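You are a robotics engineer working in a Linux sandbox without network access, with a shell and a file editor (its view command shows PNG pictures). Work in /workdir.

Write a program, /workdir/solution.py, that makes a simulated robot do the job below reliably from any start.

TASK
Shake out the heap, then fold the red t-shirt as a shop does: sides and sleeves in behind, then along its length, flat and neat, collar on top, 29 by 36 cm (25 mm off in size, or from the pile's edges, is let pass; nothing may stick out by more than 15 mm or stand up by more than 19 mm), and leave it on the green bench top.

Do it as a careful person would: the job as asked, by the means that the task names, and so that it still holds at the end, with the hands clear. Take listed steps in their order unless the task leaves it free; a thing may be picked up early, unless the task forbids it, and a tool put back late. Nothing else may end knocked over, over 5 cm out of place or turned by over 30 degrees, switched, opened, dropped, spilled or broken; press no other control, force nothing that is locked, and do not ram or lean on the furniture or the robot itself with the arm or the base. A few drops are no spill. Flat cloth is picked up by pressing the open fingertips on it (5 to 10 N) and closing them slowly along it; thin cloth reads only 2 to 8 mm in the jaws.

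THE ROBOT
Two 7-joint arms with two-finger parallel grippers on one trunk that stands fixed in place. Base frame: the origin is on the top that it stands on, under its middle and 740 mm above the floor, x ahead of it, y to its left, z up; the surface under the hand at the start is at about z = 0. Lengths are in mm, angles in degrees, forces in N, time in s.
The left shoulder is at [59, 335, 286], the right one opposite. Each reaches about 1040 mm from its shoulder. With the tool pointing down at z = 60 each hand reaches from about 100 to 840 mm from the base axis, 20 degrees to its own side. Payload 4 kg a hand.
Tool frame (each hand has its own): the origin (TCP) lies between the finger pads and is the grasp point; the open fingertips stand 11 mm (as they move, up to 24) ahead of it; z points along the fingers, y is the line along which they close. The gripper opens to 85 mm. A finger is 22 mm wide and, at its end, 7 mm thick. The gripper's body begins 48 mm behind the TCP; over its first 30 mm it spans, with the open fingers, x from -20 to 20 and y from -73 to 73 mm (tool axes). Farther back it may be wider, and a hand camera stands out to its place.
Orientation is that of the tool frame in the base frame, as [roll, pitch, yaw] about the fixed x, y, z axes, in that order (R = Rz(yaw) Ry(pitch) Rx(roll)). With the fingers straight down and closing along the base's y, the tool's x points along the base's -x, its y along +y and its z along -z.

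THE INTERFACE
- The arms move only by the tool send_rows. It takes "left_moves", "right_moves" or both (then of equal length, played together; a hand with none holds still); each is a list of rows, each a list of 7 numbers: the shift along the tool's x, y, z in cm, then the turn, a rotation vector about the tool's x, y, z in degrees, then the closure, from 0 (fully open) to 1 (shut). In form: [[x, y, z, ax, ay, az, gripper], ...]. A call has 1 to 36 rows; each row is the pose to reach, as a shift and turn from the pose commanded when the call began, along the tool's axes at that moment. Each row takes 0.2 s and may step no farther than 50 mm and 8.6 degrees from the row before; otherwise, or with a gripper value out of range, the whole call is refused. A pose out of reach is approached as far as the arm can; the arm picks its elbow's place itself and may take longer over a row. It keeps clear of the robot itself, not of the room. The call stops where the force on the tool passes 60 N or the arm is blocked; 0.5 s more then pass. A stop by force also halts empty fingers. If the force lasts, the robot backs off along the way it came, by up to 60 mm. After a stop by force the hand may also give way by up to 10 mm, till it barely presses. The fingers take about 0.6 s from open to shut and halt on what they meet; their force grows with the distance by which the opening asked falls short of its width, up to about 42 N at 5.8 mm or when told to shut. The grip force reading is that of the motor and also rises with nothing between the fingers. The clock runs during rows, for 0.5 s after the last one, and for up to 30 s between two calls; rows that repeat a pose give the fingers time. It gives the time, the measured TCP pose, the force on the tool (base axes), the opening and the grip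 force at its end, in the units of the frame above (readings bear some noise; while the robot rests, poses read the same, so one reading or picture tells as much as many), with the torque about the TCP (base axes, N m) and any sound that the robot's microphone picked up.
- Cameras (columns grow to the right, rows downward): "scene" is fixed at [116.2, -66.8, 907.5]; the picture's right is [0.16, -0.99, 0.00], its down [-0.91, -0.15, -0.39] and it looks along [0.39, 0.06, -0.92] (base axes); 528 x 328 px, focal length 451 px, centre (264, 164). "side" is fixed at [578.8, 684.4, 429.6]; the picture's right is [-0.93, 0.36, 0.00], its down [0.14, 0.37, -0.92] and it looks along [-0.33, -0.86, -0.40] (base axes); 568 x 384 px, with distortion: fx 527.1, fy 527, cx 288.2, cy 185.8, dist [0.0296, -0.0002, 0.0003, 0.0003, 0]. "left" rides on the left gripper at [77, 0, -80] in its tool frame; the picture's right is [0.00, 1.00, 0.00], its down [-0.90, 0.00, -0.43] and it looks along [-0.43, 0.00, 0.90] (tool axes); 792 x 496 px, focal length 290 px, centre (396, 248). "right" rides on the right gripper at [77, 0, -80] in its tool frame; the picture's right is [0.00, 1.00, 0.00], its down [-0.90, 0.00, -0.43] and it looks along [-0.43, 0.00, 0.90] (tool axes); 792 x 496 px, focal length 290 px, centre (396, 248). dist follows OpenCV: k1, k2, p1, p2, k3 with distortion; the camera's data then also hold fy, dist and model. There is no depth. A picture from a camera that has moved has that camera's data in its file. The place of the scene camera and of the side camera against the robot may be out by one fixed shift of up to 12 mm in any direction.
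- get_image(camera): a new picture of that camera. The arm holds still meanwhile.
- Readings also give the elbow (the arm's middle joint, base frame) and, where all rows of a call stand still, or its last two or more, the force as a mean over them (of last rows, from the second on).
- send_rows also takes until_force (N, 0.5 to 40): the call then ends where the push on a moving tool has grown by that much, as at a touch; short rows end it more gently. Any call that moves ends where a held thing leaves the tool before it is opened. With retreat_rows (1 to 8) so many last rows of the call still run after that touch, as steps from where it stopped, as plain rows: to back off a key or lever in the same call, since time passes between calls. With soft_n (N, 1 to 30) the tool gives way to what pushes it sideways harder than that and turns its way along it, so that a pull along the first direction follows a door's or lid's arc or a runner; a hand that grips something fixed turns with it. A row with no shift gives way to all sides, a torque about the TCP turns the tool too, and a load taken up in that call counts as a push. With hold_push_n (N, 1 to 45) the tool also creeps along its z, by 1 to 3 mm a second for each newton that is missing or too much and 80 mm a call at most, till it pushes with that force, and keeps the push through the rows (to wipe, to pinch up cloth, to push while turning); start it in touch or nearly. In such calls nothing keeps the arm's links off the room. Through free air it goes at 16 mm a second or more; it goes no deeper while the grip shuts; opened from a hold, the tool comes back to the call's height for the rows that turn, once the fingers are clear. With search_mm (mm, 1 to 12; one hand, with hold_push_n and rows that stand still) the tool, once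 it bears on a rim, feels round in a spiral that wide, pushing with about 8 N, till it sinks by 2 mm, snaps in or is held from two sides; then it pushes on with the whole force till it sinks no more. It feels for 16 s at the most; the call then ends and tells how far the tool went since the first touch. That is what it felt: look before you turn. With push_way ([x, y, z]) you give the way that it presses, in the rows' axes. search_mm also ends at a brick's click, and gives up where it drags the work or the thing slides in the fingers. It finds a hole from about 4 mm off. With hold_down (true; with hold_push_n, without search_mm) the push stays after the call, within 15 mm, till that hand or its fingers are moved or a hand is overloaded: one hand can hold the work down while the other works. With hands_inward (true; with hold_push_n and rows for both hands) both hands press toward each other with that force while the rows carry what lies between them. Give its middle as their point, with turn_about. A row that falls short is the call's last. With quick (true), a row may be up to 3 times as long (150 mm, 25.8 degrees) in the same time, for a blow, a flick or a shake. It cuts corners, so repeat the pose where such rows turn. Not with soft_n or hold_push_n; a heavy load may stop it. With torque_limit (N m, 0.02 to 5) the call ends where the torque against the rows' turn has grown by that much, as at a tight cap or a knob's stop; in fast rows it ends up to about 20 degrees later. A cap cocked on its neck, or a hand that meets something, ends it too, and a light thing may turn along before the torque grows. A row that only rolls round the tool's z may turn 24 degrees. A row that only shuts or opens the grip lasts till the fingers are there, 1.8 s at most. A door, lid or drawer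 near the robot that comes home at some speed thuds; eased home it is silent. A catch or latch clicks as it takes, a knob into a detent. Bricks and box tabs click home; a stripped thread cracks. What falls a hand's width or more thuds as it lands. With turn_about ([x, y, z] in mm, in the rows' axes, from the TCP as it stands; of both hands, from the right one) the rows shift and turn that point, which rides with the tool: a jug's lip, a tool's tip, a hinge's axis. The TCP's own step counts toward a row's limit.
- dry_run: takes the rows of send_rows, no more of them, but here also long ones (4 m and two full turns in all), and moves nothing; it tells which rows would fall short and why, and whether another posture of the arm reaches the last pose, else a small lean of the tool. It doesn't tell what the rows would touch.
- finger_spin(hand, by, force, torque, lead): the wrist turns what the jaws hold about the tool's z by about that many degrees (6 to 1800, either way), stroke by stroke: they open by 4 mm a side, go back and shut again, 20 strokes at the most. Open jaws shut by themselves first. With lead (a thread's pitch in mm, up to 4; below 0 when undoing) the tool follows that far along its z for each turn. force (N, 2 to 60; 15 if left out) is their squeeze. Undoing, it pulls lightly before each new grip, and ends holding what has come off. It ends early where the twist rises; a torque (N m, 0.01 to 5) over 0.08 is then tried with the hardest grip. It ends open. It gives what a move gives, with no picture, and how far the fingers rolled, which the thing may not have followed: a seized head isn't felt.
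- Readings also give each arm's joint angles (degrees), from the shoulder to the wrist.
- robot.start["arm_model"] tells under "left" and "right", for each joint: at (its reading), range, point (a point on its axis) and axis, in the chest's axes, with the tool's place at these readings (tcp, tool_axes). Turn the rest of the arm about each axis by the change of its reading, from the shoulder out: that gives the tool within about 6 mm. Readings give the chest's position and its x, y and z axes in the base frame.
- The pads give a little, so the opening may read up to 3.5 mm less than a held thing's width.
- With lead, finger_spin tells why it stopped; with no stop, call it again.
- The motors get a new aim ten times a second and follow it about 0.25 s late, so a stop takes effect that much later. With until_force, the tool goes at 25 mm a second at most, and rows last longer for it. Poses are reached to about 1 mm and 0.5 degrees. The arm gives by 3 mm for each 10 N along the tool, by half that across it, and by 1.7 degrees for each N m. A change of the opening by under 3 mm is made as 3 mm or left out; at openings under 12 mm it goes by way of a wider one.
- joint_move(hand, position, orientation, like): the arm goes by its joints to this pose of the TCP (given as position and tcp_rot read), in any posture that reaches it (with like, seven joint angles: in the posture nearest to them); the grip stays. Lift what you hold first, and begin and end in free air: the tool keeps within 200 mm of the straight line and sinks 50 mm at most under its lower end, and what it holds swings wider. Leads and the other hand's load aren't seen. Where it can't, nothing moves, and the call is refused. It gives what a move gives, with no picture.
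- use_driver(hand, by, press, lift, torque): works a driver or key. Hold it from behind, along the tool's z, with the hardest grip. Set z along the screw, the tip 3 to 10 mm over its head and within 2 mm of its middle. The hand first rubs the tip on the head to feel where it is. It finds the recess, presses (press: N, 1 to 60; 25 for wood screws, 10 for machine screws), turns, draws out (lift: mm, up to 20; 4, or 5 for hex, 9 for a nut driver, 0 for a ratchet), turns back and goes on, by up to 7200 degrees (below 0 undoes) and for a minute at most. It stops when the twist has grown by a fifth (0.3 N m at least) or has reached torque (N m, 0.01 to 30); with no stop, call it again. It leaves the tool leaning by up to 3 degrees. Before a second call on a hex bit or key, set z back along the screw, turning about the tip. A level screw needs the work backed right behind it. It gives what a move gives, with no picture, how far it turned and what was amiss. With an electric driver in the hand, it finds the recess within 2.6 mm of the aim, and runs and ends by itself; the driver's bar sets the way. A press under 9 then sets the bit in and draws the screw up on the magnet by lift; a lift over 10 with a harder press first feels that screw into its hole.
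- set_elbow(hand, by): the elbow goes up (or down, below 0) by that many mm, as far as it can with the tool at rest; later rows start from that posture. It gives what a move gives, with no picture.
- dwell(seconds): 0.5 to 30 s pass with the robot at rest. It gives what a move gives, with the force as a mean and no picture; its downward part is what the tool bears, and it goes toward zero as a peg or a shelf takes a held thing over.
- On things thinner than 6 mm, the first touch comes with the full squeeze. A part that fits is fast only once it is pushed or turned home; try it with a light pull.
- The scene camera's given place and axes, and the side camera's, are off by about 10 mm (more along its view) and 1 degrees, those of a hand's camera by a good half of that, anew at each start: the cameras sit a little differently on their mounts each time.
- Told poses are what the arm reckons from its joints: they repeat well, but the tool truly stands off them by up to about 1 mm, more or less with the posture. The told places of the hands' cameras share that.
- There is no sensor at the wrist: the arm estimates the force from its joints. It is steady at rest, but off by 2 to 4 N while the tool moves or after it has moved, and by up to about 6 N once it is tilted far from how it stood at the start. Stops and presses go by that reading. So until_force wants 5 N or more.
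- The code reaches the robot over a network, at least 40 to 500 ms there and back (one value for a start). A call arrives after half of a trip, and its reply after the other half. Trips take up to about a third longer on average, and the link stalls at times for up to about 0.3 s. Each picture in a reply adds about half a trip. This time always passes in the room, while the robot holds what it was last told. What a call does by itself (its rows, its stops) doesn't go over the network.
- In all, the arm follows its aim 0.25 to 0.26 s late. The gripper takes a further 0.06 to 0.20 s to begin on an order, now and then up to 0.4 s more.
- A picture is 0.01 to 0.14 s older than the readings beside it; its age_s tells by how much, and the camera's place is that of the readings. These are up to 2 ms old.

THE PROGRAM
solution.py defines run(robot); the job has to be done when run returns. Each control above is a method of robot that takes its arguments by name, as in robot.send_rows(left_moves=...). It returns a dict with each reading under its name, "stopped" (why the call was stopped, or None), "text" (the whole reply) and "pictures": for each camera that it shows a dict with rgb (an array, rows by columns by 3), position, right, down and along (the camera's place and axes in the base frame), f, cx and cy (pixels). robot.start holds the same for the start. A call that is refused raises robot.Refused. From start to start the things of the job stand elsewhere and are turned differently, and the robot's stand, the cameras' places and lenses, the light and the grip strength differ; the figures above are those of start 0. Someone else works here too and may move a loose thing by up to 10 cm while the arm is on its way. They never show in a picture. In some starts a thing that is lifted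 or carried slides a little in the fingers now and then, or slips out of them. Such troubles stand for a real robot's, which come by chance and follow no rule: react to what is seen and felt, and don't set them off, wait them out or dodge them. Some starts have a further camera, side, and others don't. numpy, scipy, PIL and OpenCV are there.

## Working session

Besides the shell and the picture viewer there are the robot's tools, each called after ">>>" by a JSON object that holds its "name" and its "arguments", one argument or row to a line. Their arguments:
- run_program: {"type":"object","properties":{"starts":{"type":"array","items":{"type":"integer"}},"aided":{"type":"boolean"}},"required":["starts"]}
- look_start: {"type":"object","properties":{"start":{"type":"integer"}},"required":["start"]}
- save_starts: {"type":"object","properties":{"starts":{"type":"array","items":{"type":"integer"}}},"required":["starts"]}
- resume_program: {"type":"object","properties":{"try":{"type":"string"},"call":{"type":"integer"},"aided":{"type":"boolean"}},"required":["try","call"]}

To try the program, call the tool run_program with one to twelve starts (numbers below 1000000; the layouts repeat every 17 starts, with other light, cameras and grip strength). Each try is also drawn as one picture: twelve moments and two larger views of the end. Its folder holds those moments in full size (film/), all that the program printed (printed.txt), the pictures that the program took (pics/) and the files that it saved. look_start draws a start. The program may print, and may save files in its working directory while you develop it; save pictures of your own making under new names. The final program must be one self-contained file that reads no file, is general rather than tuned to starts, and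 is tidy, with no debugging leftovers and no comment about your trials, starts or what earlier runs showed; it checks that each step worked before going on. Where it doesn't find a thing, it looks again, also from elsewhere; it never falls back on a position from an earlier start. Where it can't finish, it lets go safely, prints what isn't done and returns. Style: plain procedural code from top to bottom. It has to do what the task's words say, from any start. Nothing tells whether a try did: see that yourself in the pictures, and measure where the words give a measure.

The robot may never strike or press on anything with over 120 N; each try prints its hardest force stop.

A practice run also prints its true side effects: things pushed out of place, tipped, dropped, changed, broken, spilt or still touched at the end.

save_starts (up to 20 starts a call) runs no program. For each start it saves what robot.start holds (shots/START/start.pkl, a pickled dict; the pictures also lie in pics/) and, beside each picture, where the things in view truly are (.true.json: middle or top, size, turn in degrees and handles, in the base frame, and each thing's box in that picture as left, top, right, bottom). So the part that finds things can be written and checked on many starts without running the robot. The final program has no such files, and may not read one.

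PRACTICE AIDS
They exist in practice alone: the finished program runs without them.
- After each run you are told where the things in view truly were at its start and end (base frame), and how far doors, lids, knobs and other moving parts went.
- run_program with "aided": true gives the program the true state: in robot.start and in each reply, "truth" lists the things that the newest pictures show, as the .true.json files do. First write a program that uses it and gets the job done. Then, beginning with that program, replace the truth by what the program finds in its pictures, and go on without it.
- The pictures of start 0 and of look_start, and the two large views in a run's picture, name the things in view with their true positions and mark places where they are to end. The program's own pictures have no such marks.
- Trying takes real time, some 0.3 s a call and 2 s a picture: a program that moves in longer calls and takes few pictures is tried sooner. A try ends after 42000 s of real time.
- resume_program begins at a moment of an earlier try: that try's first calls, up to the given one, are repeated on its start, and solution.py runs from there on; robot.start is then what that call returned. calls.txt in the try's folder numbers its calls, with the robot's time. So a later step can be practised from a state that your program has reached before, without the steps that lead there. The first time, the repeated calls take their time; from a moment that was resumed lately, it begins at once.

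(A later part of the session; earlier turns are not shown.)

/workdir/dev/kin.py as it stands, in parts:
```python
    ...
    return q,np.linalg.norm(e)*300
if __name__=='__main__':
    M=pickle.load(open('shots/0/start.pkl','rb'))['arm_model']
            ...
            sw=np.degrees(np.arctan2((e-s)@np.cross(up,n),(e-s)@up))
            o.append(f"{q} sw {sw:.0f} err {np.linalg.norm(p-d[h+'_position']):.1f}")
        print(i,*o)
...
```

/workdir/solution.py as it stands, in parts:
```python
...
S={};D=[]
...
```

```bash
cd /workdir
cat > dev/jit.py <<'E'
"""Tiny Python-subset -> x86-64 compiler. Types: int, and float4 (scalars are broadcast)."""
import ast,inspect,textwrap,mmap,ctypes,struct,numpy as np
V=F=I=None
IR=[0,1,2,6,7,8,9,10,11]
class C:
    def __init__(s,fn):
        s.b=bytearray();s.slots={};s.ty={};s.consts={};s.n=16;s.lab=[];s.fix=[];s.loops=[]
        t=ast.parse(textwrap.dedent(inspect.getsource(fn))).body[0];s.args=[]
        for a in t.args.args:
            s.ty[a.arg]={'int':'i','float':'v'}.get(a.annotation.id,a.annotation.id);s.args.append(a.arg);s.slot(a.arg)
        s.b+=b'\x53\x48\x89\xfb';s.end=s.label();s.block(t.body);s.put(s.end);s.b+=b'\x5b\xc3'
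        for pos,l in s.fix:s.b[pos:pos+4]=struct.pack('<i',s.lab[l]-pos-4)
        s.mem=mmap.mmap(-1,len(s.b)+64,prot=7);s.mem.write(bytes(s.b))
        s.f=ctypes.CFUNCTYPE(ctypes.c_int64,ctypes.c_void_p)(ctypes.addressof(ctypes.c_char.from_buffer(s.mem)))
        raw=np.zeros(s.n+64,np.uint8);o=-raw.ctypes.data%16;s.fr=raw[o:o+s.n];s.fi=s.fr.view(np.int64);s.ff=s.fr.view(np.float32);s.addr=s.fr.ctypes.data
        for c,o in s.consts.items():s.fr[o:o+16]=np.frombuffer(c,np.uint8)
    def __call__(s,*a):
        assert len(a)==len(s.args)
        for n,x in zip(s.args,a):
            o=s.slots[n];t=s.ty[n]
            if t=='i':s.fi[o//8]=x
            elif t=='v':s.ff[o//4:o//4+4]=x
            else:
                assert x.flags.c_contiguous and x.dtype==(np.int32 if t=='I' else np.float32),n
                s.fi[o//8]=x.ctypes.data
        return s.f(s.addr)
    def slot(s,n):
        if n not in s.slots:s.slots[n]=s.n;s.n+=16
        return ('m',3,s.slots[n])
    def const(s,c):
        if c not in s.consts:s.consts[c]=s.n;s.n+=16
        return ('m',3,s.consts[c])
    def label(s):s.lab.append(None);return len(s.lab)-1
    def put(s,l):s.lab[l]=len(s.b)
    def jmp(s,l,cc=None):
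        s.b+=b'\xe9' if cc is None else bytes([0x0f,0x80+cc]);s.fix.append((len(s.b),l));s.b+=b'\0\0\0\0'
    def op(s,code,reg,rm,w=0,pre=b'',imm=b''):
        if isinstance(rm,int):base=rm;tail=bytes([0xc0|(reg&7)<<3|rm&7])
        else:base=rm[1];tail=bytes([0x80|(reg&7)<<3|base&7])+struct.pack('<i',rm[2])
        rex=0x40|w<<3|(reg>>3)<<2|base>>3
        s.b+=pre+(bytes([rex]) if rex!=0x40 else b'')+bytes.fromhex(code)+tail+imm
    def typ(s,e):
        if isinstance(e,ast.Constant):return 'i' if isinstance(e.value,int) else 'v'
        if isinstance(e,ast.Name):return s.ty[e.id]
        if isinstance(e,ast.Subscript):return 'i' if s.ty[e.value.id]=='I' else 'v'
        if isinstance(e,ast.UnaryOp):return s.typ(e.operand)
        if isinstance(e,ast.BinOp):
            a,b=s.typ(e.left),s.typ(e.right);assert a==b,ast.unparse(e);return a
        return 'i' if e.func.id=='toint' else 'v'
    def addr_(s,e,i):
        s.ie(e.slice,i);r=IR[i];s.op('c1',4,r,1,imm=bytes([4 if s.ty[e.value.id]=='V' else 2]));s.op('03',r,s.slot(e.value.id),1);return ('m',r,0)
    def ie(s,e,i,x=12):
        r=IR[i];assert s.typ(e)=='i',ast.unparse(e)
        if isinstance(e,ast.Constant):s.op('c7',0,r,1,imm=struct.pack('<i',e.value))
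        elif isinstance(e,ast.Name):s.op('8b',r,s.slot(e.id),1)
        elif isinstance(e,ast.Subscript):s.op('63',r,s.addr_(e,i),1)
        elif isinstance(e,ast.UnaryOp):s.ie(e.operand,i);s.op('f7',3,r,1)
        elif isinstance(e,ast.BinOp):
            s.ie(e.left,i);k=type(e.op).__name__
            if k in('LShift','RShift'):s.op('c1',4 if k=='LShift' else 7,r,1,imm=bytes([e.right.value]));return
            if isinstance(e.right,ast.Name):o=s.slot(e.right.id)
            else:s.ie(e.right,i+1);o=IR[i+1]
            s.op({'Add':'03','Sub':'2b','Mult':'0faf','BitAnd':'23','BitOr':'0b'}[k],r,o,1)
        else:s.ve(e.args[0],x,i);s.op('0f2c',r,x,1,b'\xf3')
    def vo(s,e,x,i):
        if isinstance(e,ast.Name):assert s.ty[e.id]=='v',e.id;return s.slot(e.id)
        if isinstance(e,ast.Constant):assert isinstance(e.value,float);return s.const(struct.pack('<4f',*[e.value]*4))
        s.ve(e,x,i);return x
    def shuf(s,d,r,m):s.op('0f70',d,r,pre=b'\x66',imm=bytes([m]))
    def ve(s,e,x,i=0):
        assert s.typ(e)=='v' and x<16,ast.unparse(e)
        if isinstance(e,(ast.Name,ast.Constant)):s.op('0f28',x,s.vo(e,x,i))
        elif isinstance(e,ast.Subscript):
            a=s.addr_(e,i)
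            if s.ty[e.value.id]=='V':s.op('0f10',x,a)
            else:s.op('0f10',x,a,pre=b'\xf3');s.shuf(x,x,0)
        elif isinstance(e,ast.UnaryOp):s.ve(e.operand,x,i);s.op('0f57',x,s.const(struct.pack('<4f',*[-0.]*4)))
        elif isinstance(e,ast.BinOp):
            s.ve(e.left,x,i);s.op({'Add':'0f58','Sub':'0f5c','Mult':'0f59','Div':'0f5e'}[type(e.op).__name__],x,s.vo(e.right,x+1,i))
        else:
            f=e.func.id;a=e.args
            if f=='tofloat':s.ie(a[0],i);s.op('0f57',x,x);s.op('0f2a',x,IR[i],1,b'\xf3');s.shuf(x,x,0);return
            if f=='vec':s.op('0f28',x,s.const(struct.pack('<4f',*[ast.literal_eval(q) for q in a],0)));return
            s.ve(a[0],x,i)
            if f=='dot':
                s.op('0f59',x,s.vo(a[1],x+1,i));s.shuf(x+1,x,0x55);s.shuf(x+2,x,0xaa);s.shuf(x,x,0);s.op('0f58',x,x+1);s.op('0f58',x,x+2)
            elif f=='cross':
                s.ve(a[1],x+1,i);s.shuf(x+2,x+1,0xc9);s.op('0f59',x+2,x);s.shuf(x,x,0xc9);s.op('0f59',x,x+1);s.op('0f5c',x+2,x);s.shuf(x,x+2,0xc9)
            elif f=='sqrt':s.op('0f51',x,x)
            elif f=='rsqrt':s.op('0f52',x,x)
            elif f=='abs':s.op('0f54',x,s.const(struct.pack('<4I',*[0x7fffffff]*4)))
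            elif f=='lane':s.shuf(x,x,0x55*a[1].value)
            else:s.op({'min':'0f5d','max':'0f5f'}[f],x,s.vo(a[1],x+1,i))
    def cond(s,e,l,when):
        if isinstance(e,ast.UnaryOp):return s.cond(e.operand,l,not when)
        if isinstance(e,ast.BoolOp):
            if isinstance(e.op,ast.Or)==when:
                for v in e.values:s.cond(v,l,when)
            else:
                k=s.label()
                for v in e.values[:-1]:s.cond(v,k,not when)
                s.cond(e.values[-1],l,when);s.put(k)
            return
        if isinstance(e,ast.Call):
            s.ve(e.args[0],0);s.op('0fc2',0,s.vo(e.args[1],1,0),imm=b'\1');s.op('0f50',0,0);s.op('83',4,0,imm=b'\7');cc=5
        else:
            k=type(e.ops[0]).__name__;r=e.comparators[0]
            if s.typ(e.left)=='i':s.ie(e.left,0);s.ie(r,1);s.op('3b',0,1,1);cc=dict(Eq=4,NotEq=5,Lt=12,GtE=13,LtE=14,Gt=15)[k]
            else:s.ve(e.left,0);s.op('0f2f',0,s.vo(r,1,0));cc=dict(Eq=4,NotEq=5,Lt=2,GtE=3,LtE=6,Gt=7)[k]
        s.jmp(l,cc if when else cc^1)
    def assign(s,t,e):
        k=s.typ(e)
        s.ie(e,0) if k=='i' else s.ve(e,0)
        if isinstance(t,ast.Name):
            assert s.ty.setdefault(t.id,k)==k,t.id
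            s.op('89',0,s.slot(t.id),1) if k=='i' else s.op('0f29',0,s.slot(t.id))
        else:
            assert s.typ(t)==k;a=s.addr_(t,1)
            s.op('89',0,a) if k=='i' else s.op('0f11',0,a,pre=b'\xf3' if s.ty[t.value.id]=='F' else b'')
    def block(s,B):
        for n in B:
            if isinstance(n,ast.Assign):s.assign(n.targets[0],n.value)
            elif isinstance(n,ast.AugAssign):s.assign(n.target,ast.BinOp(n.target,n.op,n.value))
            elif isinstance(n,ast.If):
                a,b=s.label(),s.label();s.cond(n.test,a,False);s.block(n.body)
                if n.orelse:s.jmp(b)
                s.put(a);s.block(n.orelse);s.put(b)
            elif isinstance(n,ast.For):
                a=n.iter.args;a=a if len(a)>1 else [ast.Constant(0),a[0]];top,nx,end=s.label(),s.label(),s.label();lim=ast.Name(f'_l{top}')
                s.assign(n.target,a[0]);s.assign(lim,a[1]);s.put(top);s.op('8b',0,s.slot(n.target.id),1);s.op('3b',0,s.slot(lim.id),1);s.jmp(end,13)
                s.loops.append((nx,end));s.block(n.body);s.loops.pop();s.put(nx);s.op('ff',0,s.slot(n.target.id),1);s.jmp(top);s.put(end)
            elif isinstance(n,ast.Continue):s.jmp(s.loops[-1][0])
            elif isinstance(n,ast.Break):s.jmp(s.loops[-1][1])
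            elif isinstance(n,ast.Return):s.ie(n.value,0);s.jmp(s.end)
            else:assert isinstance(n,(ast.Pass,ast.Expr)),n
jit=C
E
cat > dev/cloth.py <<'E'
import numpy as np,cv2
from scipy.spatial import Delaunay
from jit import *
f4=lambda a:np.ascontiguousarray(np.c_[a,np.zeros(len(a))],np.float32)
@jit
def boxes(x:V,v:V,el:I,k:int,n:int,lo:V,hi:V,vm:float,dt:float,pad:float):
    for e in range(n):
        a=1e9;b=-1e9
        for j in range(k):
            i=el[e*k+j];p=x[i];q=p+(v[i]-vm)*dt
            a=min(a,min(p,q));b=max(b,max(p,q))
        lo[e]=a-pad;hi[e]=b+pad
@jit
def sweep(lo:V,hi:V,kl:F,kh:F,ids:I,n:int,ne:int,nt:int,el:I,rest:V,out:I,cap:int):
    m=0
    for a in range(n):
        la=lo[a];ha=hi[a];top=kh[a];ia=ids[a]
        for b in range(a+1,n):
            if kl[b]>top:break
            if anylt(min(ha-lo[b],hi[b]-la),0.0):continue
            ib=ids[b];p=ia;q=ib
            if ne>0:
                i0=el[p*2];i1=el[p*2+1];j0=el[q*2];j1=el[q*2+1]
                if i0==j0 or i0==j1 or i1==j0 or i1==j1:continue
                d=rest[i0]+rest[i1]-rest[j0]-rest[j1]
                if dot(d,d)<6400.0:continue
                i2=j0;i3=j1
            else:
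                if p<nt:p=ib;q=ia
                if p<nt or q>=nt:continue
                i0=p-nt;i1=el[q*3];i2=el[q*3+1];i3=el[q*3+2]
                if i0==i1 or i0==i2 or i0==i3:continue
                d=rest[i0]*3.0-rest[i1]-rest[i2]-rest[i3]
                if dot(d,d)<12000.0:continue
            if m<cap:
                out[m*4]=i0;out[m*4+1]=i1;out[m*4+2]=i2;out[m*4+3]=i3;m+=1
    return m
@jit
def narrow(x:V,v:V,c:I,n:int,ee:int,ci:I,cw:V,cn:V,m:int,cap:int,h:float,dt:float):
    for k in range(n):
        i0=c[k*4];i1=c[k*4+1];i2=c[k*4+2];i3=c[k*4+3]
        if ee>0:
            d1=x[i1]-x[i0];d2=x[i3]-x[i2];r=x[i0]-x[i2]
            a=dot(d1,d1);e=dot(d2,d2);b=dot(d1,d2);f=dot(d2,r);g=dot(d1,r);den=a*e-b*b
            if den<0.01*a*e:continue
            s=(b*f-g*e)/den
            if s<-0.08 or s>1.08:continue
            t=(a*f-b*g)/den
            if t<-0.08 or t>1.08:continue
            s=min(max(s,0.0),1.0);t=min(max(t,0.0),1.0)
            w0=1.0-s;w1=s;w2=t-1.0;w3=-t;nn=cross(d1,d2)
        else:
            d1=x[i2]-x[i1];d2=x[i3]-x[i1];r=x[i0]-x[i1]
            a=dot(d1,d1);e=dot(d2,d2);b=dot(d1,d2);f=dot(d2,r);g=dot(d1,r);den=a*e-b*b+0.001
            s=(g*e-b*f)/den
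            if s<-0.08:continue
            t=(a*f-b*g)/den
            if t<-0.08 or s+t>1.08:continue
            w0=1.0;w1=s+t-1.0;w2=-s;w3=-t;nn=cross(d1,d2)
        nn=nn/sqrt(dot(nn,nn)+1e-9);dd=dot(nn,r)
        if dd<0.0:nn=-nn;dd=-dd
        vr=dot(nn,v[i0]*w0+v[i1]*w1+v[i2]*w2+v[i3]*w3)
        if dd+min(vr,0.0)*dt*1.5>h+1.0:continue
        if m<cap:
            ci[m*4]=i0;ci[m*4+1]=i1;ci[m*4+2]=i2;ci[m*4+3]=i3
            cw[m*4]=w0;cw[m*4+1]=w1;cw[m*4+2]=w2;cw[m*4+3]=w3;cn[m]=nn;m+=1
    return m
@jit
def sub(x:V,v:V,xp:V,w:V,nr:V,n:int,ed:I,el:F,ne:int,be:I,bw:V,nb:int,ci:I,cw:V,cn:V,nc:int,pl:V,pd:F,npl:int,sp:V,sv:V,sr:F,si:I,ns:int,steps:int,dt:float,h:float,muc:float,mut:float,comp:float,drag:float,damp:float):
    for it in range(steps):
        for i in range(n):
            u=v[i];xp[i]=x[i]
            if w[i]>0.0:
                un=dot(u,nr[i])
                u=u*(1.0-damp*dt)+vec(0,0,-9810)*dt-nr[i]*un*min((abs(un)+300.0)*drag*dt,0.5)
            x[i]=x[i]+u*dt
        for k in range(nb):
            i0=be[k*4];i1=be[k*4+1];i2=be[k*4+2];i3=be[k*4+3]
            b=bw[k*2];w0=lane(b,0);w1=lane(b,1);w2=lane(b,2);w3=lane(b,3)
            d=(x[i0]*w0+x[i1]*w1+x[i2]*w2+x[i3]*w3)*bw[k*2+1]
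            d=d+(d-(xp[i0]*w0+xp[i1]*w1+xp[i2]*w2+xp[i3]*w3)*bw[k*2+1])*20.0
            x[i0]-=d*w0*w[i0];x[i1]-=d*w1*w[i1];x[i2]-=d*w2*w[i2];x[i3]-=d*w3*w[i3]
        for k in range(ne):
            i0=ed[k*2];i1=ed[k*2+1];d=x[i1]-x[i0];w0=w[i0];w1=w[i1]
            e=1.0-el[k]*rsqrt(dot(d,d)+1e-6)
            d=d*(max(e,0.0)+min(e,0.0)*comp)/(w0+w1+1e-6)
            x[i0]+=d*w0;x[i1]-=d*w1
        for k in range(nc):
            i0=ci[k*4];i1=ci[k*4+1];i2=ci[k*4+2];i3=ci[k*4+3]
            w0=cw[k*4];w1=cw[k*4+1];w2=cw[k*4+2];w3=cw[k*4+3];nn=cn[k]
            r=x[i0]*w0+x[i1]*w1+x[i2]*w2+x[i3]*w3;e=h-dot(r,nn)
            if e>0.0:
                d=r-(xp[i0]*w0+xp[i1]*w1+xp[i2]*w2+xp[i3]*w3);un=dot(d,nn)
                e=min(e,max(-un,0.0)+0.03)
                d=d-nn*un
                d=(nn*e-d*min(1.0,muc*e*rsqrt(dot(d,d)+1e-12)))/(w0*w0*w[i0]+w1*w1*w[i1]+w2*w2*w[i2]+w3*w3*w[i3]+0.05)
                x[i0]+=d*w0*w[i0];x[i1]+=d*w1*w[i1];x[i2]+=d*w2*w[i2];x[i3]+=d*w3*w[i3]
        for k in range(ns):
            i=si[k*2];j=si[k*2+1];d=x[i]-sp[j]-sv[j]*dt*tofloat(it);e=sqrt(dot(d,d)+1e-6)
            if e<sr[j]:x[i]+=d*min(sr[j]-e,1.0)/e*w[i]
        for i in range(n):
            p=x[i]
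            if w[i]>0.0:
                for k in range(npl):
                    nn=pl[k];e=pd[k]-dot(p,nn)
                    if e>0.0:
                        d=p-xp[i];d=d-nn*dot(d,nn)
                        p=p+nn*e-d*min(1.0,mut*e*rsqrt(dot(d,d)+1e-12))
                x[i]=p
            v[i]=(p-xp[i])/dt
@jit
def near(x:V,n:int,sp:V,sr:F,m:int,out:I,cap:int,pad:float):
    c=0
    for j in range(m):
        p=sp[j];r=sr[j]+pad;r=r*r
        for i in range(n):
            d=x[i]-p
            if dot(d,d)<r and c<cap:out[c*2]=i;out[c*2+1]=j;c+=1
    return c
@jit
def normals(x:V,n:int,t:I,nt:int,nr:V):
    for i in range(n):nr[i]=0.0
    for k in range(nt):
        a=t[k*3];b=t[k*3+1];c=t[k*3+2];d=cross(x[b]-x[a],x[c]-x[a]);nr[a]+=d;nr[b]+=d;nr[c]+=d
    for i in range(n):nr[i]=nr[i]/sqrt(dot(nr[i],nr[i])+1.0)
@jit
def raster(p:V,col:V,t:I,nt:int,img:V,zb:F,W:int,H:int):
    for k in range(nt):
        a=p[t[k*3]];b=p[t[k*3+1]];c=p[t[k*3+2]]
        lo=min(a,min(b,c));hi=max(a,max(b,c))
        if lane(lo,2)<=0.0:continue
        lo=max(lo+0.999,0.0);ar=lane(cross(b-a,c-a),2)
        if abs(ar)<1e-6:continue
        x0=toint(min(lane(lo,0),9999.0));x1=toint(max(min(lane(hi,0)+1.0,tofloat(W)),0.0));y0=toint(min(lane(lo,1),9999.0));y1=toint(max(min(lane(hi,1)+1.0,tofloat(H)),0.0))
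        for y in range(y0,y1):
            for x in range(x0,x1):
                q=vec(1,0,0)*tofloat(x)+vec(0,1,0)*tofloat(y)
                u=lane(cross(b-q,c-q),2)/ar;s=lane(cross(c-q,a-q),2)/ar;r=1.0-u-s
                if min(u,min(s,r))<-1e-4:continue
                z=lane(a*u+b*s+c*r,2);o=y*W+x
                if z>zb[o]:zb[o]=z;img[o]=col[t[k*3]]*u+col[t[k*3+1]]*s+col[t[k*3+2]]*r
SHAPE=dict(hem=240,pit=(240,430),cuff_lo=(345,400),cuff_hi=(410,560),sho=(225,645),neck=(85,690),front=90,back=25)
def mesh(S=SHAPE,res=26):
    half=[(S['hem'],0),S['pit'],S['cuff_lo'],S['cuff_hi'],S['sho'],S['neck']];joined=[1,1,0,1,1]
    pts={};P=[];T=[];side=[]
    for face,dep in((1,S['front']),(-1,S['back'])):
        b=[];sh=[]
        for i in range(5):
            a,c=np.array(half[i],float),np.array(half[i+1],float);n=max(1,round(np.linalg.norm(c-a)/res))
            for k in range(n):b.append(a+(c-a)*k/n);sh.append(bool(joined[i]) or k==0)
        b.append(np.array(half[5],float));sh.append(True)
        n=max(3,round(np.pi*(S['neck'][0]+dep)/2/res))
        nk=[np.array([S['neck'][0]*np.cos(t),S['neck'][1]-dep*np.sin(t)]) for t in np.linspace(0,np.pi,n+1)[1:-1]]
        n=round(2*S['hem']/res);hm=[np.array([t,0.]) for t in np.linspace(-S['hem'],S['hem'],n+1)[1:-1]]
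        B=np.array(b+nk+[q*[-1,1] for q in b[::-1]]+hm);sh=sh+[False]*len(nk)+sh[::-1]+[False]*len(hm)
        poly=B.astype(np.float32).reshape(-1,1,2)
        G=[(x+(j%2)*res/2+face*res/4,y) for j,y in enumerate(np.arange(res*.85,800,res*.866)) for x in np.arange(-20,20)*res]
        G=[g for g in G if cv2.pointPolygonTest(poly,(float(g[0]),float(g[1])),True)>res*.55]
        Q=np.vstack([B,G]);sh+=[False]*len(G);ids=[]
        for q,s in zip(Q,sh):
            k=(round(q[0],1),round(q[1],1),0 if s else face)
            if k not in pts:pts[k]=len(P);P.append([q[0],q[1],k[2]])
            ids.append(pts[k])
        for t in Delaunay(Q).simplices:
            c=Q[t].mean(0);u,v=Q[t[1]]-Q[t[0]],Q[t[2]]-Q[t[0]];ar=u[0]*v[1]-u[1]*v[0]
            if abs(ar)>10 and cv2.pointPolygonTest(poly,(float(c[0]),float(c[1])),False)>0:
                T.append([ids[i] for i in (t if ar>0 else t[::-1])]);side.append(face)
    return np.array(P,float),np.array(T,np.int32),np.array(side)
class Cloth:
    def __init__(s,S=SHAPE,bend=0.004,h=2.0,muc=.5,mut=.6,comp=.15,drag=.0015,damp=.6):
        s.S=S;s.P,s.T,s.side=mesh(S);P=s.P;s.n=n=len(P);s.par=(h,muc,mut,comp,drag,damp);s.h=h
        E={}
        for k,t in enumerate(s.T):
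            for i in range(3):E.setdefault(tuple(sorted((t[i],t[(i+1)%3]))),[]).append((t[(i+2)%3],s.side[k]))
        rng=np.random.default_rng(0);keys=list(E);rng.shuffle(keys)
        s.ed=np.array(keys,np.int32);s.el=np.linalg.norm(P[s.ed[:,0],:2]-P[s.ed[:,1],:2],axis=1).astype(np.float32)
        be=[];bw=[]
        for k in keys:
            for f in(1,-1):
                o=[a for a,g in E[tuple(k)] if g==f]
                if len(o)==2:
                    i=[*k,*o];w=np.linalg.svd(np.c_[P[i,:2]-P[i,:2].mean(0),np.ones(4)].T)[2][-1];be.append(i);bw+=[w,[bend]*4]
        s.be=np.array(be,np.int32);s.bw=np.array(bw,np.float32)
        s.x=f4(P*[1,1,h*.6]+[0,0,5]);s.v=s.x*0;s.xp=s.x*0;s.nr=s.x*0;s.w=np.ones((n,4),np.float32)
        s.rest=f4(P*[1,1,40]);s.pl=f4(np.array([[0,0,1.]]));s.pd=np.array([h/2],np.float32)
        s.cap=120000;s.ce=np.zeros(s.cap*4,np.int32);s.cv=s.ce.copy();s.ci=s.ce.copy();s.cw=np.zeros((s.cap*4,4),np.float32);s.cn=np.zeros((s.cap,4),np.float32);s.si=np.zeros(20000,np.int32)
        s.vi=np.arange(n,dtype=np.int32);at=lambda x,y:int(np.linalg.norm(P[:,:2]-[x,y],axis=1).argmin())
        s.corners=[at(-S['hem'],0),at(S['hem'],0),at(*S['cuff_hi']),at(-S['cuff_hi'][0],S['cuff_hi'][1])];s.neck=at(0,S['neck'][1]-S['back'])
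    def box(s,el,k,vm):
        n=el.size//k;lo=np.zeros((n,4),np.float32);hi=lo.copy();boxes(s.x,s.v,el,k,n,lo,hi,vm,.024,s.h/2+1.2);return lo,hi
    def step(s,pin=None,goal=None,sp=None,sv=None,sr=None):
        "20 ms"
        vm=s.v.mean(0);ax=int(s.x.std(0).argmax());s.w[:]=1
        if pin is not None and len(pin):s.w[pin]=0;s.v[pin,:3]=(goal-s.x[pin,:3])/.02
        def sw(lo,hi,ne,nt,el,out):
            o=np.argsort(lo[:,ax]).astype(np.int32);lo=lo[o];hi=hi[o]
            return sweep(lo,hi,lo[:,ax].copy(),hi[:,ax].copy(),o,len(o),ne,nt,el,s.rest,out,s.cap)
        ne=sw(*s.box(s.ed,2,vm),1,0,s.ed,s.ce);a,b=s.box(s.T,3,vm),s.box(s.vi,1,vm)
        nv=sw(np.vstack([a[0],b[0]]),np.vstack([a[1],b[1]]),0,len(s.T),s.T,s.cv)
        normals(s.x,s.n,s.T,len(s.T),s.nr)
        if sp is None:sp=sv=f4(np.zeros((1,3)));sr=np.zeros(1,np.float32)
        ns=near(s.x,s.n,sp,sr,len(sr),s.si,10000,25.)
        for k in range(4):
            m=narrow(s.x,s.v,s.cv,nv,0,s.ci,s.cw,s.cn,0,s.cap,s.h,.005);m=narrow(s.x,s.v,s.ce,ne,1,s.ci,s.cw,s.cn,m,s.cap,s.h,.005)
            sub(s.x,s.v,s.xp,s.w,s.nr,s.n,s.ed,s.el,len(s.el),s.be,s.bw,len(s.be),s.ci,s.cw,s.cn,m,s.pl,s.pd,len(s.pd),sp+sv*np.float32(k*.005),sv,sr,s.si,ns,5,.001,*s.par)
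        s.stat=(ne,nv,m)
def draw(cam,X,col,T,img=None,zb=None,size=(400,400)):
    if img is None:img=np.zeros((size[1],size[0],4),np.float32)+np.float32([70,110,70,0]);zb=np.zeros(img.shape[:2],np.float32)
    d=X-cam['position'];z=d@cam['along'];iz=np.where(z>15,1/np.maximum(z,15),-1)
    raster(f4(np.c_[cam['cx']+cam['f']*(d@cam['right'])*iz,cam['cy']+cam['f']*(d@cam['down'])*iz,iz]),f4(col),np.ascontiguousarray(T,np.int32),len(T),img,zb,img.shape[1],img.shape[0])
    return img,zb
def soup(c,tint=False):
    X=c.x[c.T.ravel(),:3].astype(float);n=np.cross(X[1::3]-X[::3],X[2::3]-X[::3]);n/=np.linalg.norm(n,axis=1)[:,None]+1e-9
    sh=.5+.5*np.abs(n@[.3,.25,.92]);base=np.where((c.side[:,None]<0)&tint,[200,120,50],[175,62,52])
    return X,np.repeat(base*sh[:,None],3,0),np.arange(len(X)).reshape(-1,3)
if __name__=='__main__':
    import time,sys
    rows=[]
    for bend in(.001,.004,.012):
        c=Cloth(bend=bend);print(c.n,len(c.T));t0=time.time();ims=[]
        def shot(top):
            m=c.x[:,:3].mean(0)
            cam=dict(position=np.array([m[0],m[1],3000]),right=np.array([1,0,0]),down=np.array([0,-1,0]),along=np.array([0,0,-1])) if top else dict(position=np.array([m[0],m[1]-3000,450]),right=np.array([1,0,0]),down=np.array([0,0,-1]),along=np.array([0,1,0]))
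            ims.append(draw({**cam,'f':900,'cx':130,'cy':150},*soup(c,True),size=(260,300))[0][:,:,2::-1])
        def go(i,p,T):
            a=c.x[i,:3].copy();n=int(T/.02)
            for k in range(n):c.step(np.array(i),a+(p-a.mean(0))*(k+1)/n)
        shot(1);i=np.argsort(np.linalg.norm(c.P[:,:2]-[60,300],axis=1))[:3]
        go(i,[60,300,600],2.5);go(i,[60,300,600],1);shot(0);go(i,[60,300,100],2.5)
        for k in range(50):c.step()
        shot(1);print('heap',np.ptp(c.x,axis=0),c.stat,np.abs(c.v).max())
        i=[c.corners[0]];go(i,[0,300,950],3.5);go(i,[0,300,950],1.5);shot(0);print('hang',c.x[c.corners,2],c.stat)
        go(i,[800,300,20],4);shot(1);print((time.time()-t0)/16);rows.append(np.hstack(ims))
    cv2.imwrite('/workdir/v/a.png',np.vstack(rows))
E
cd dev && timeout 500 python3 cloth.py
```

```text
1270 2462
heap [263.51978 268.7224  163.14682   0.     ] (29753, 8342, 3890) 102.61535
hang [950.00024 713.1591  506.6772  613.5461 ] (22693, 6210, 2766)
0.678139328956604
1270 2462
heap [354.73672 353.75912 139.81322   0.     ] (26957, 7517, 3852) 31.34155
hang [950.00024 733.8341  482.42612 583.7323 ] (23039, 6204, 2688)
0.6529407501220703
1270 2462
heap [424.37122 394.9133  155.08412   0.     ] (21491, 6208, 3125) 151.67236
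hang [950.00024 501.9681  118.40666 352.11566] (12536, 3420, 3236)
0.5317201018333435[ WARN:0@30.439] global loadsave.cpp:1063 imwrite_ Unsupported depth image for selected encoder is fallbacked to CV_8U.
```

View /workdir/v/a.png

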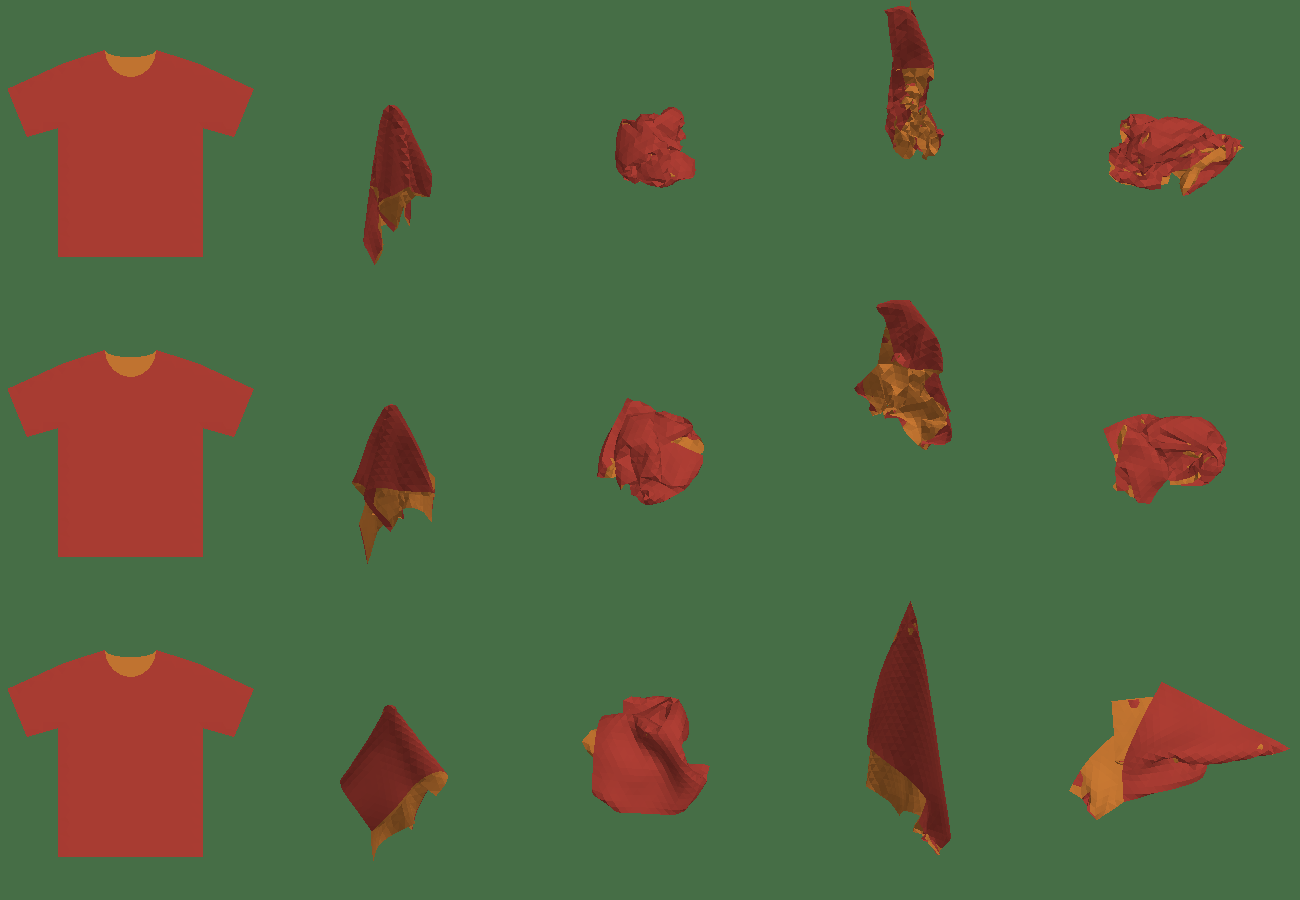

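```bash
cd /workdir/dev && python3 - <<'E'
s=open('cloth.py').read()
a=s.index('@jit\ndef narrow');b=s.index('@jit\ndef sub')
s=s[:a]+'''@jit
def narrow(x:V,v:V,gh:I,c:I,n:int,ee:int,ci:I,cw:V,cn:V,m:int,cap:int,h:float,dt:float):
    for k in range(n):
        i0=c[k*4];i1=c[k*4+1];i2=c[k*4+2];i3=c[k*4+3]
        if ee>0:
            d1=x[i1]-x[i0];d2=x[i3]-x[i2];r=x[i0]-x[i2]
            a=dot(d1,d1);e=dot(d2,d2);b=dot(d1,d2);f=dot(d2,r);g=dot(d1,r);den=a*e-b*b+1.0
            s=(b*f-g*e)/den
            if s<-0.05 or s>1.05:continue
            t=(a*f-b*g)/den
            if t<-0.05 or t>1.05:continue
            if gh[i0]+gh[i1]>0 and gh[i2]+gh[i3]>0:continue
            s=min(max(s,0.0),1.0);t=min(max((b*s+f)/e,0.0),1.0);s=min(max((b*t-g)/a,0.0),1.0)
            w0=1.0-s;w1=s;w2=t-1.0;w3=-t;nn=r+d1*s-d2*t
        else:
            d1=x[i2]-x[i1];d2=x[i3]-x[i1];r=x[i0]-x[i1]
            a=dot(d1,d1);e=dot(d2,d2);b=dot(d1,d2);f=dot(d2,r);g=dot(d1,r);den=a*e-b*b+0.001
            s=(g*e-b*f)/den;t=(a*f-b*g)/den
            if min(min(s,t),1.0-s-t)<-0.25:continue
            if gh[i0]>0 and gh[i1]+gh[i2]+gh[i3]>0:continue
            if s<0.0:s=0.0;t=min(max(f/e,0.0),1.0)
            elif t<0.0:t=0.0;s=min(max(g/a,0.0),1.0)
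            elif s+t>1.0:t=min(max((f-g-b+a)/(a+e-b-b),0.0),1.0);s=1.0-t
            w0=1.0;w1=s+t-1.0;w2=-s;w3=-t;nn=r-d1*s-d2*t
        dd=sqrt(dot(nn,nn)+1e-9);nn=nn/dd
        vr=dot(nn,v[i0]*w0+v[i1]*w1+v[i2]*w2+v[i3]*w3)
        if dd+min(vr,0.0)*dt*1.5>h+1.5:continue
        if m<cap:
            ci[m*4]=i0;ci[m*4+1]=i1;ci[m*4+2]=i2;ci[m*4+3]=i3
            cw[m*4]=w0;cw[m*4+1]=w1;cw[m*4+2]=w2;cw[m*4+3]=w3;cn[m]=nn;m+=1
    return m
@jit
def untangle(x:V,lo:V,hi:V,kl:F,kh:F,ids:I,n:int,nt:int,T:I,ed:I,eo:I,gh:I,G:V):
    m=0
    for a in range(n):
        la=lo[a];ha=hi[a];top=kh[a];ia=ids[a]
        for b in range(a+1,n):
            if kl[b]>top:break
            if anylt(min(ha-lo[b],hi[b]-la),0.0):continue
            p=ia;q=ids[b]
            if p<nt:p=q;q=ia
            if p<nt or q>=nt:continue
            p-=nt;i0=ed[p*2];i1=ed[p*2+1];j0=T[q*3];j1=T[q*3+1];j2=T[q*3+2]
            if i0==j0 or i0==j1 or i0==j2 or i1==j0 or i1==j1 or i1==j2:continue
            d1=x[j1]-x[j0];d2=x[j2]-x[j0];nn=cross(d1,d2);r=x[i0]-x[j0];E=x[i1]-x[i0];en=dot(E,nn)
            t=-dot(r,nn)/(en+1e-9)
            if t<0.0 or t>1.0:continue
            r=r+E*t;k=dot(nn,nn)+1e-9;s=dot(cross(r,d2),nn)/k;u=dot(cross(d1,r),nn)/k
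            if min(min(s,u),1.0-s-u)<0.0:continue
            m+=1;gh[i0]=4;gh[i1]=4;gh[j0]=4;gh[j1]=4;gh[j2]=4;g=0.0
            for j in range(2):
                if eo[p*2+j]>=0:
                    o=x[eo[p*2+j]]-x[i0];M=cross(E,o);R=cross(nn,M);R=R/sqrt(dot(R,R)+1e-9)
                    if dot(cross(E,R),M)<0.0:R=-R
                    g+=R-nn*dot(E,R)/(en+1e-9)
            g=g/sqrt(dot(g,g)+1.0)
            G[i0]+=g*(1.0-t);G[i1]+=g*t;G[j0]-=g*(1.0-s-u);G[j1]-=g*s;G[j2]-=g*u
    return m
'''+s[b:]
s=s.replace("e=min(e,max(-un,0.0)+0.03)","e=min(e,max(max(-un,0.0)+0.05,e-h*0.4))")
s=s.replace("        be=[];bw=[]\n","        be=[];bw=[];s.eo=np.array([([a for a,g in E[tuple(k)]]+[-1])[:2] for k in keys],np.int32);s.gh=np.zeros(n,np.int32);s.k=0;s.nx=0\n")
s=s.replace("narrow(s.x,s.v,s.cv","narrow(s.x,s.v,s.gh,s.cv").replace("narrow(s.x,s.v,s.ce","narrow(s.x,s.v,s.gh,s.ce")
s=s.replace("""        ne=sw(*s.box(s.ed,2,vm),1,0,s.ed,s.ce);a,b=s.box(s.T,3,vm),s.box(s.vi,1,vm)
""","""        e=s.box(s.ed,2,vm);ne=sw(*e,1,0,s.ed,s.ce);a,b=s.box(s.T,3,vm),s.box(s.vi,1,vm);s.k+=1
        if s.nx or s.k%5==0:
            lo,hi=np.vstack([a[0],e[0]])+np.float32(s.h/2+1.1),np.vstack([a[1],e[1]])-np.float32(s.h/2+1.1);o=np.argsort(lo[:,ax]).astype(np.int32);lo=lo[o];hi=hi[o];G=s.x*0;s.gh=np.maximum(s.gh-2,0)
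            s.nx=untangle(s.x,lo,hi,lo[:,ax].copy(),hi[:,ax].copy(),o,len(o),len(s.T),s.T,s.ed,s.eo,s.gh,G)
            if s.nx:G/=np.maximum(1,np.linalg.norm(G,axis=1))[:,None];s.x+=G*s.w*np.float32(ICM)
            else:s.gh[:]=0
""").replace("s.stat=(ne,nv,m)","s.stat=(ne,nv,m,s.nx)").replace("SHAPE=","ICM=.8\nSHAPE=").replace("h=2.0,muc=.5","h=2.6,muc=.4").replace("for bend in(.001,.004,.012)","for bend in(.002,.005,.012)").replace("shot(0);go(i,[60,300,100],2.5)","shot(0);print(c.stat);go(i,[60,300,100],2.5)").replace("np.vstack(rows))","np.vstack(rows).astype(np.uint8))")
open('cloth.py','w').write(s)
E
timeout 500 python3 cloth.py
```

```text
1270 2462
(17247, 4701, 2840, 0)
heap [345.30206 369.88568  72.86346   0.     ] (92041, 26385, 102, 11153) 568.2611
hang [949.9999  499.57083  82.05544 291.65103] (18019, 4889, 595, 1411)
0.9109186381101608
1270 2462
(14487, 4007, 2340, 0)
heap [447.33334  344.9792    76.666084   0.      ] (60538, 17076, 47, 6492) 326.6816
hang [950.00024 490.24594  81.69085 294.02225] (12877, 3657, 1337, 479)
0.841704472899437
1270 2462
(15444, 4305, 3102, 0)
heap [430.19836 427.26294  89.06383   0.     ] (22653, 6309, 3520, 76) 104.82787
hang [949.99994 527.2389   78.42508 319.1325 ] (12604, 3460, 4362, 0)
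0.7221459299325943
```

View /workdir/v/a.png

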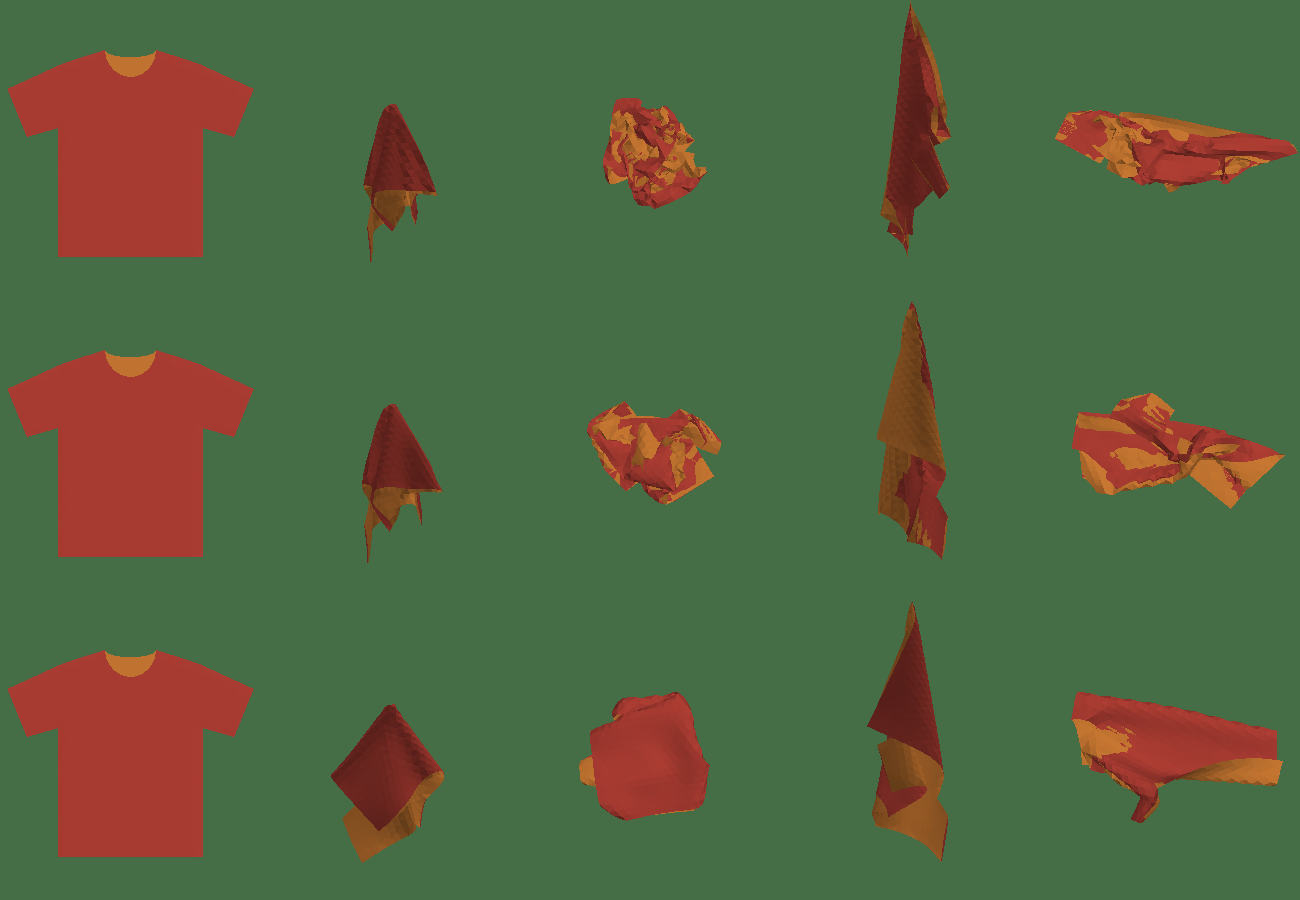

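```bash
cd /workdir/dev && cat > t1.py <<'E'
import sys,importlib.util,numpy as np,time
src=open('cloth.py').read().split("if __name__")[0]
def variant(name,reps,**kw):
    s=src
    for a,b in reps:
        assert a in s,a
        s=s.replace(a,b)
    open(f'/tmp/cl_{name}.py','w').write(s);sp=importlib.util.spec_from_file_location('m',f'/tmp/cl_{name}.py');m=importlib.util.module_from_spec(sp);sys.modules['m']=m;sp.loader.exec_module(m)
    c=m.Cloth(bend=.004,**kw);L=[];t0=time.time()
    def go(i,p,T):
        a=c.x[i,:3].copy();n=int(T/.02)
        for k in range(n):
            c.step(np.array(i),a+(p-a.mean(0))*(k+1)/n) if len(i) else c.step()
            if c.k%40==0:L.append(c.nx)
    i=np.argsort(np.linalg.norm(c.P[:,:2]-[60,300],axis=1))[:3]
    go(i,[60,300,600],2.4);go(i,[60,300,100],2.4)
    for k in range(60):c.step()
    L.append('|');hp=np.ptp(c.x,axis=0).round();i=[c.corners[0]];go(i,[0,300,950],3.6);go(i,[0,300,950],.8);z=c.x[c.corners,2].round();L.append('|');go(i,[800,300,20],4)
    print(name,*L,hp,z,round((time.time()-t0)/14.4,2),flush=True)
nog=[("if gh[i0]+gh[i1]>0 and gh[i2]+gh[i3]>0:continue","pass"),("if gh[i0]>0 and gh[i1]+gh[i2]+gh[i3]>0:continue","pass")]
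allg=[("if gh[i0]+gh[i1]>0 and gh[i2]+gh[i3]>0:continue","if gh[i0]*gh[i1]*gh[i2]*gh[i3]>0:continue"),("if gh[i0]>0 and gh[i1]+gh[i2]+gh[i3]>0:continue","if gh[i0]*gh[i1]*gh[i2]*gh[i3]>0:continue")]
noex=[("<6400.0","<1.0"),("<12000.0","<1.0")]
k=int(sys.argv[1])
if k==0:
    variant('nog',nog);variant('nog_icm3',nog+[("ICM=.8","ICM=3.")]);variant('nog_noex',nog+noex+[("ICM=.8","ICM=3.")]);variant('nog_h4',nog+[("ICM=.8","ICM=3.")],h=4.)
else:
    variant('allg',allg);variant('allg_icm3',allg+[("ICM=.8","ICM=3.")]);variant('allg_noex',allg+noex+[("ICM=.8","ICM=3.")]);variant('comp',nog+[("ICM=.8","ICM=3.")],comp=.02)
E
(python3 t1.py 0 & python3 t1.py 1; wait)
```

```text
nog 0 0 0 0 4 4 | 17 20 17 33 40 43 | 41 42 40 37 43 [383. 348. 129.   0.] [950. 584. 133. 306.] 0.75
allg 0 0 0 0 5 5 | 9 331 385 174 230 274 | 234 255 196 200 354 [386. 345. 121.   0.] [950. 518.  79. 310.] 0.8
nog_icm3 0 0 0 0 6 11 | 4 69 54 18 14 0 | 0 10 20 9 11 [394. 345. 134.   0.] [950. 493.  85. 317.] 0.75
allg_icm3 0 0 0 0 8 9 | 22 469 296 185 177 201 | 206 238 397 410 334 [396. 345. 121.   0.] [950. 554.  78. 299.] 0.76
nog_noex 0 0 0 0 0 0 | 0 0 0 0 0 0 | 0 0 0 0 0 [397. 344. 119.   0.] [950. 516.  83. 302.] 0.61
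allg_noex 0 0 0 0 0 0 | 0 0 0 0 0 0 | 0 0 0 0 0 [397. 344. 119.   0.] [950. 516.  83. 302.] 0.62
nog_h4 0 0 0 0 1 7 | 4 19 22 22 22 36 | 51 49 54 42 46 [385. 352. 132.   0.] [950. 698. 545. 371.] 0.82
comp 0 0 0 0 5 18 | 75 4 14 3 2 2 | 2 1 1 1 3 [354. 341.  75.   0.] [950. 489.  54. 278.] 0.97
```

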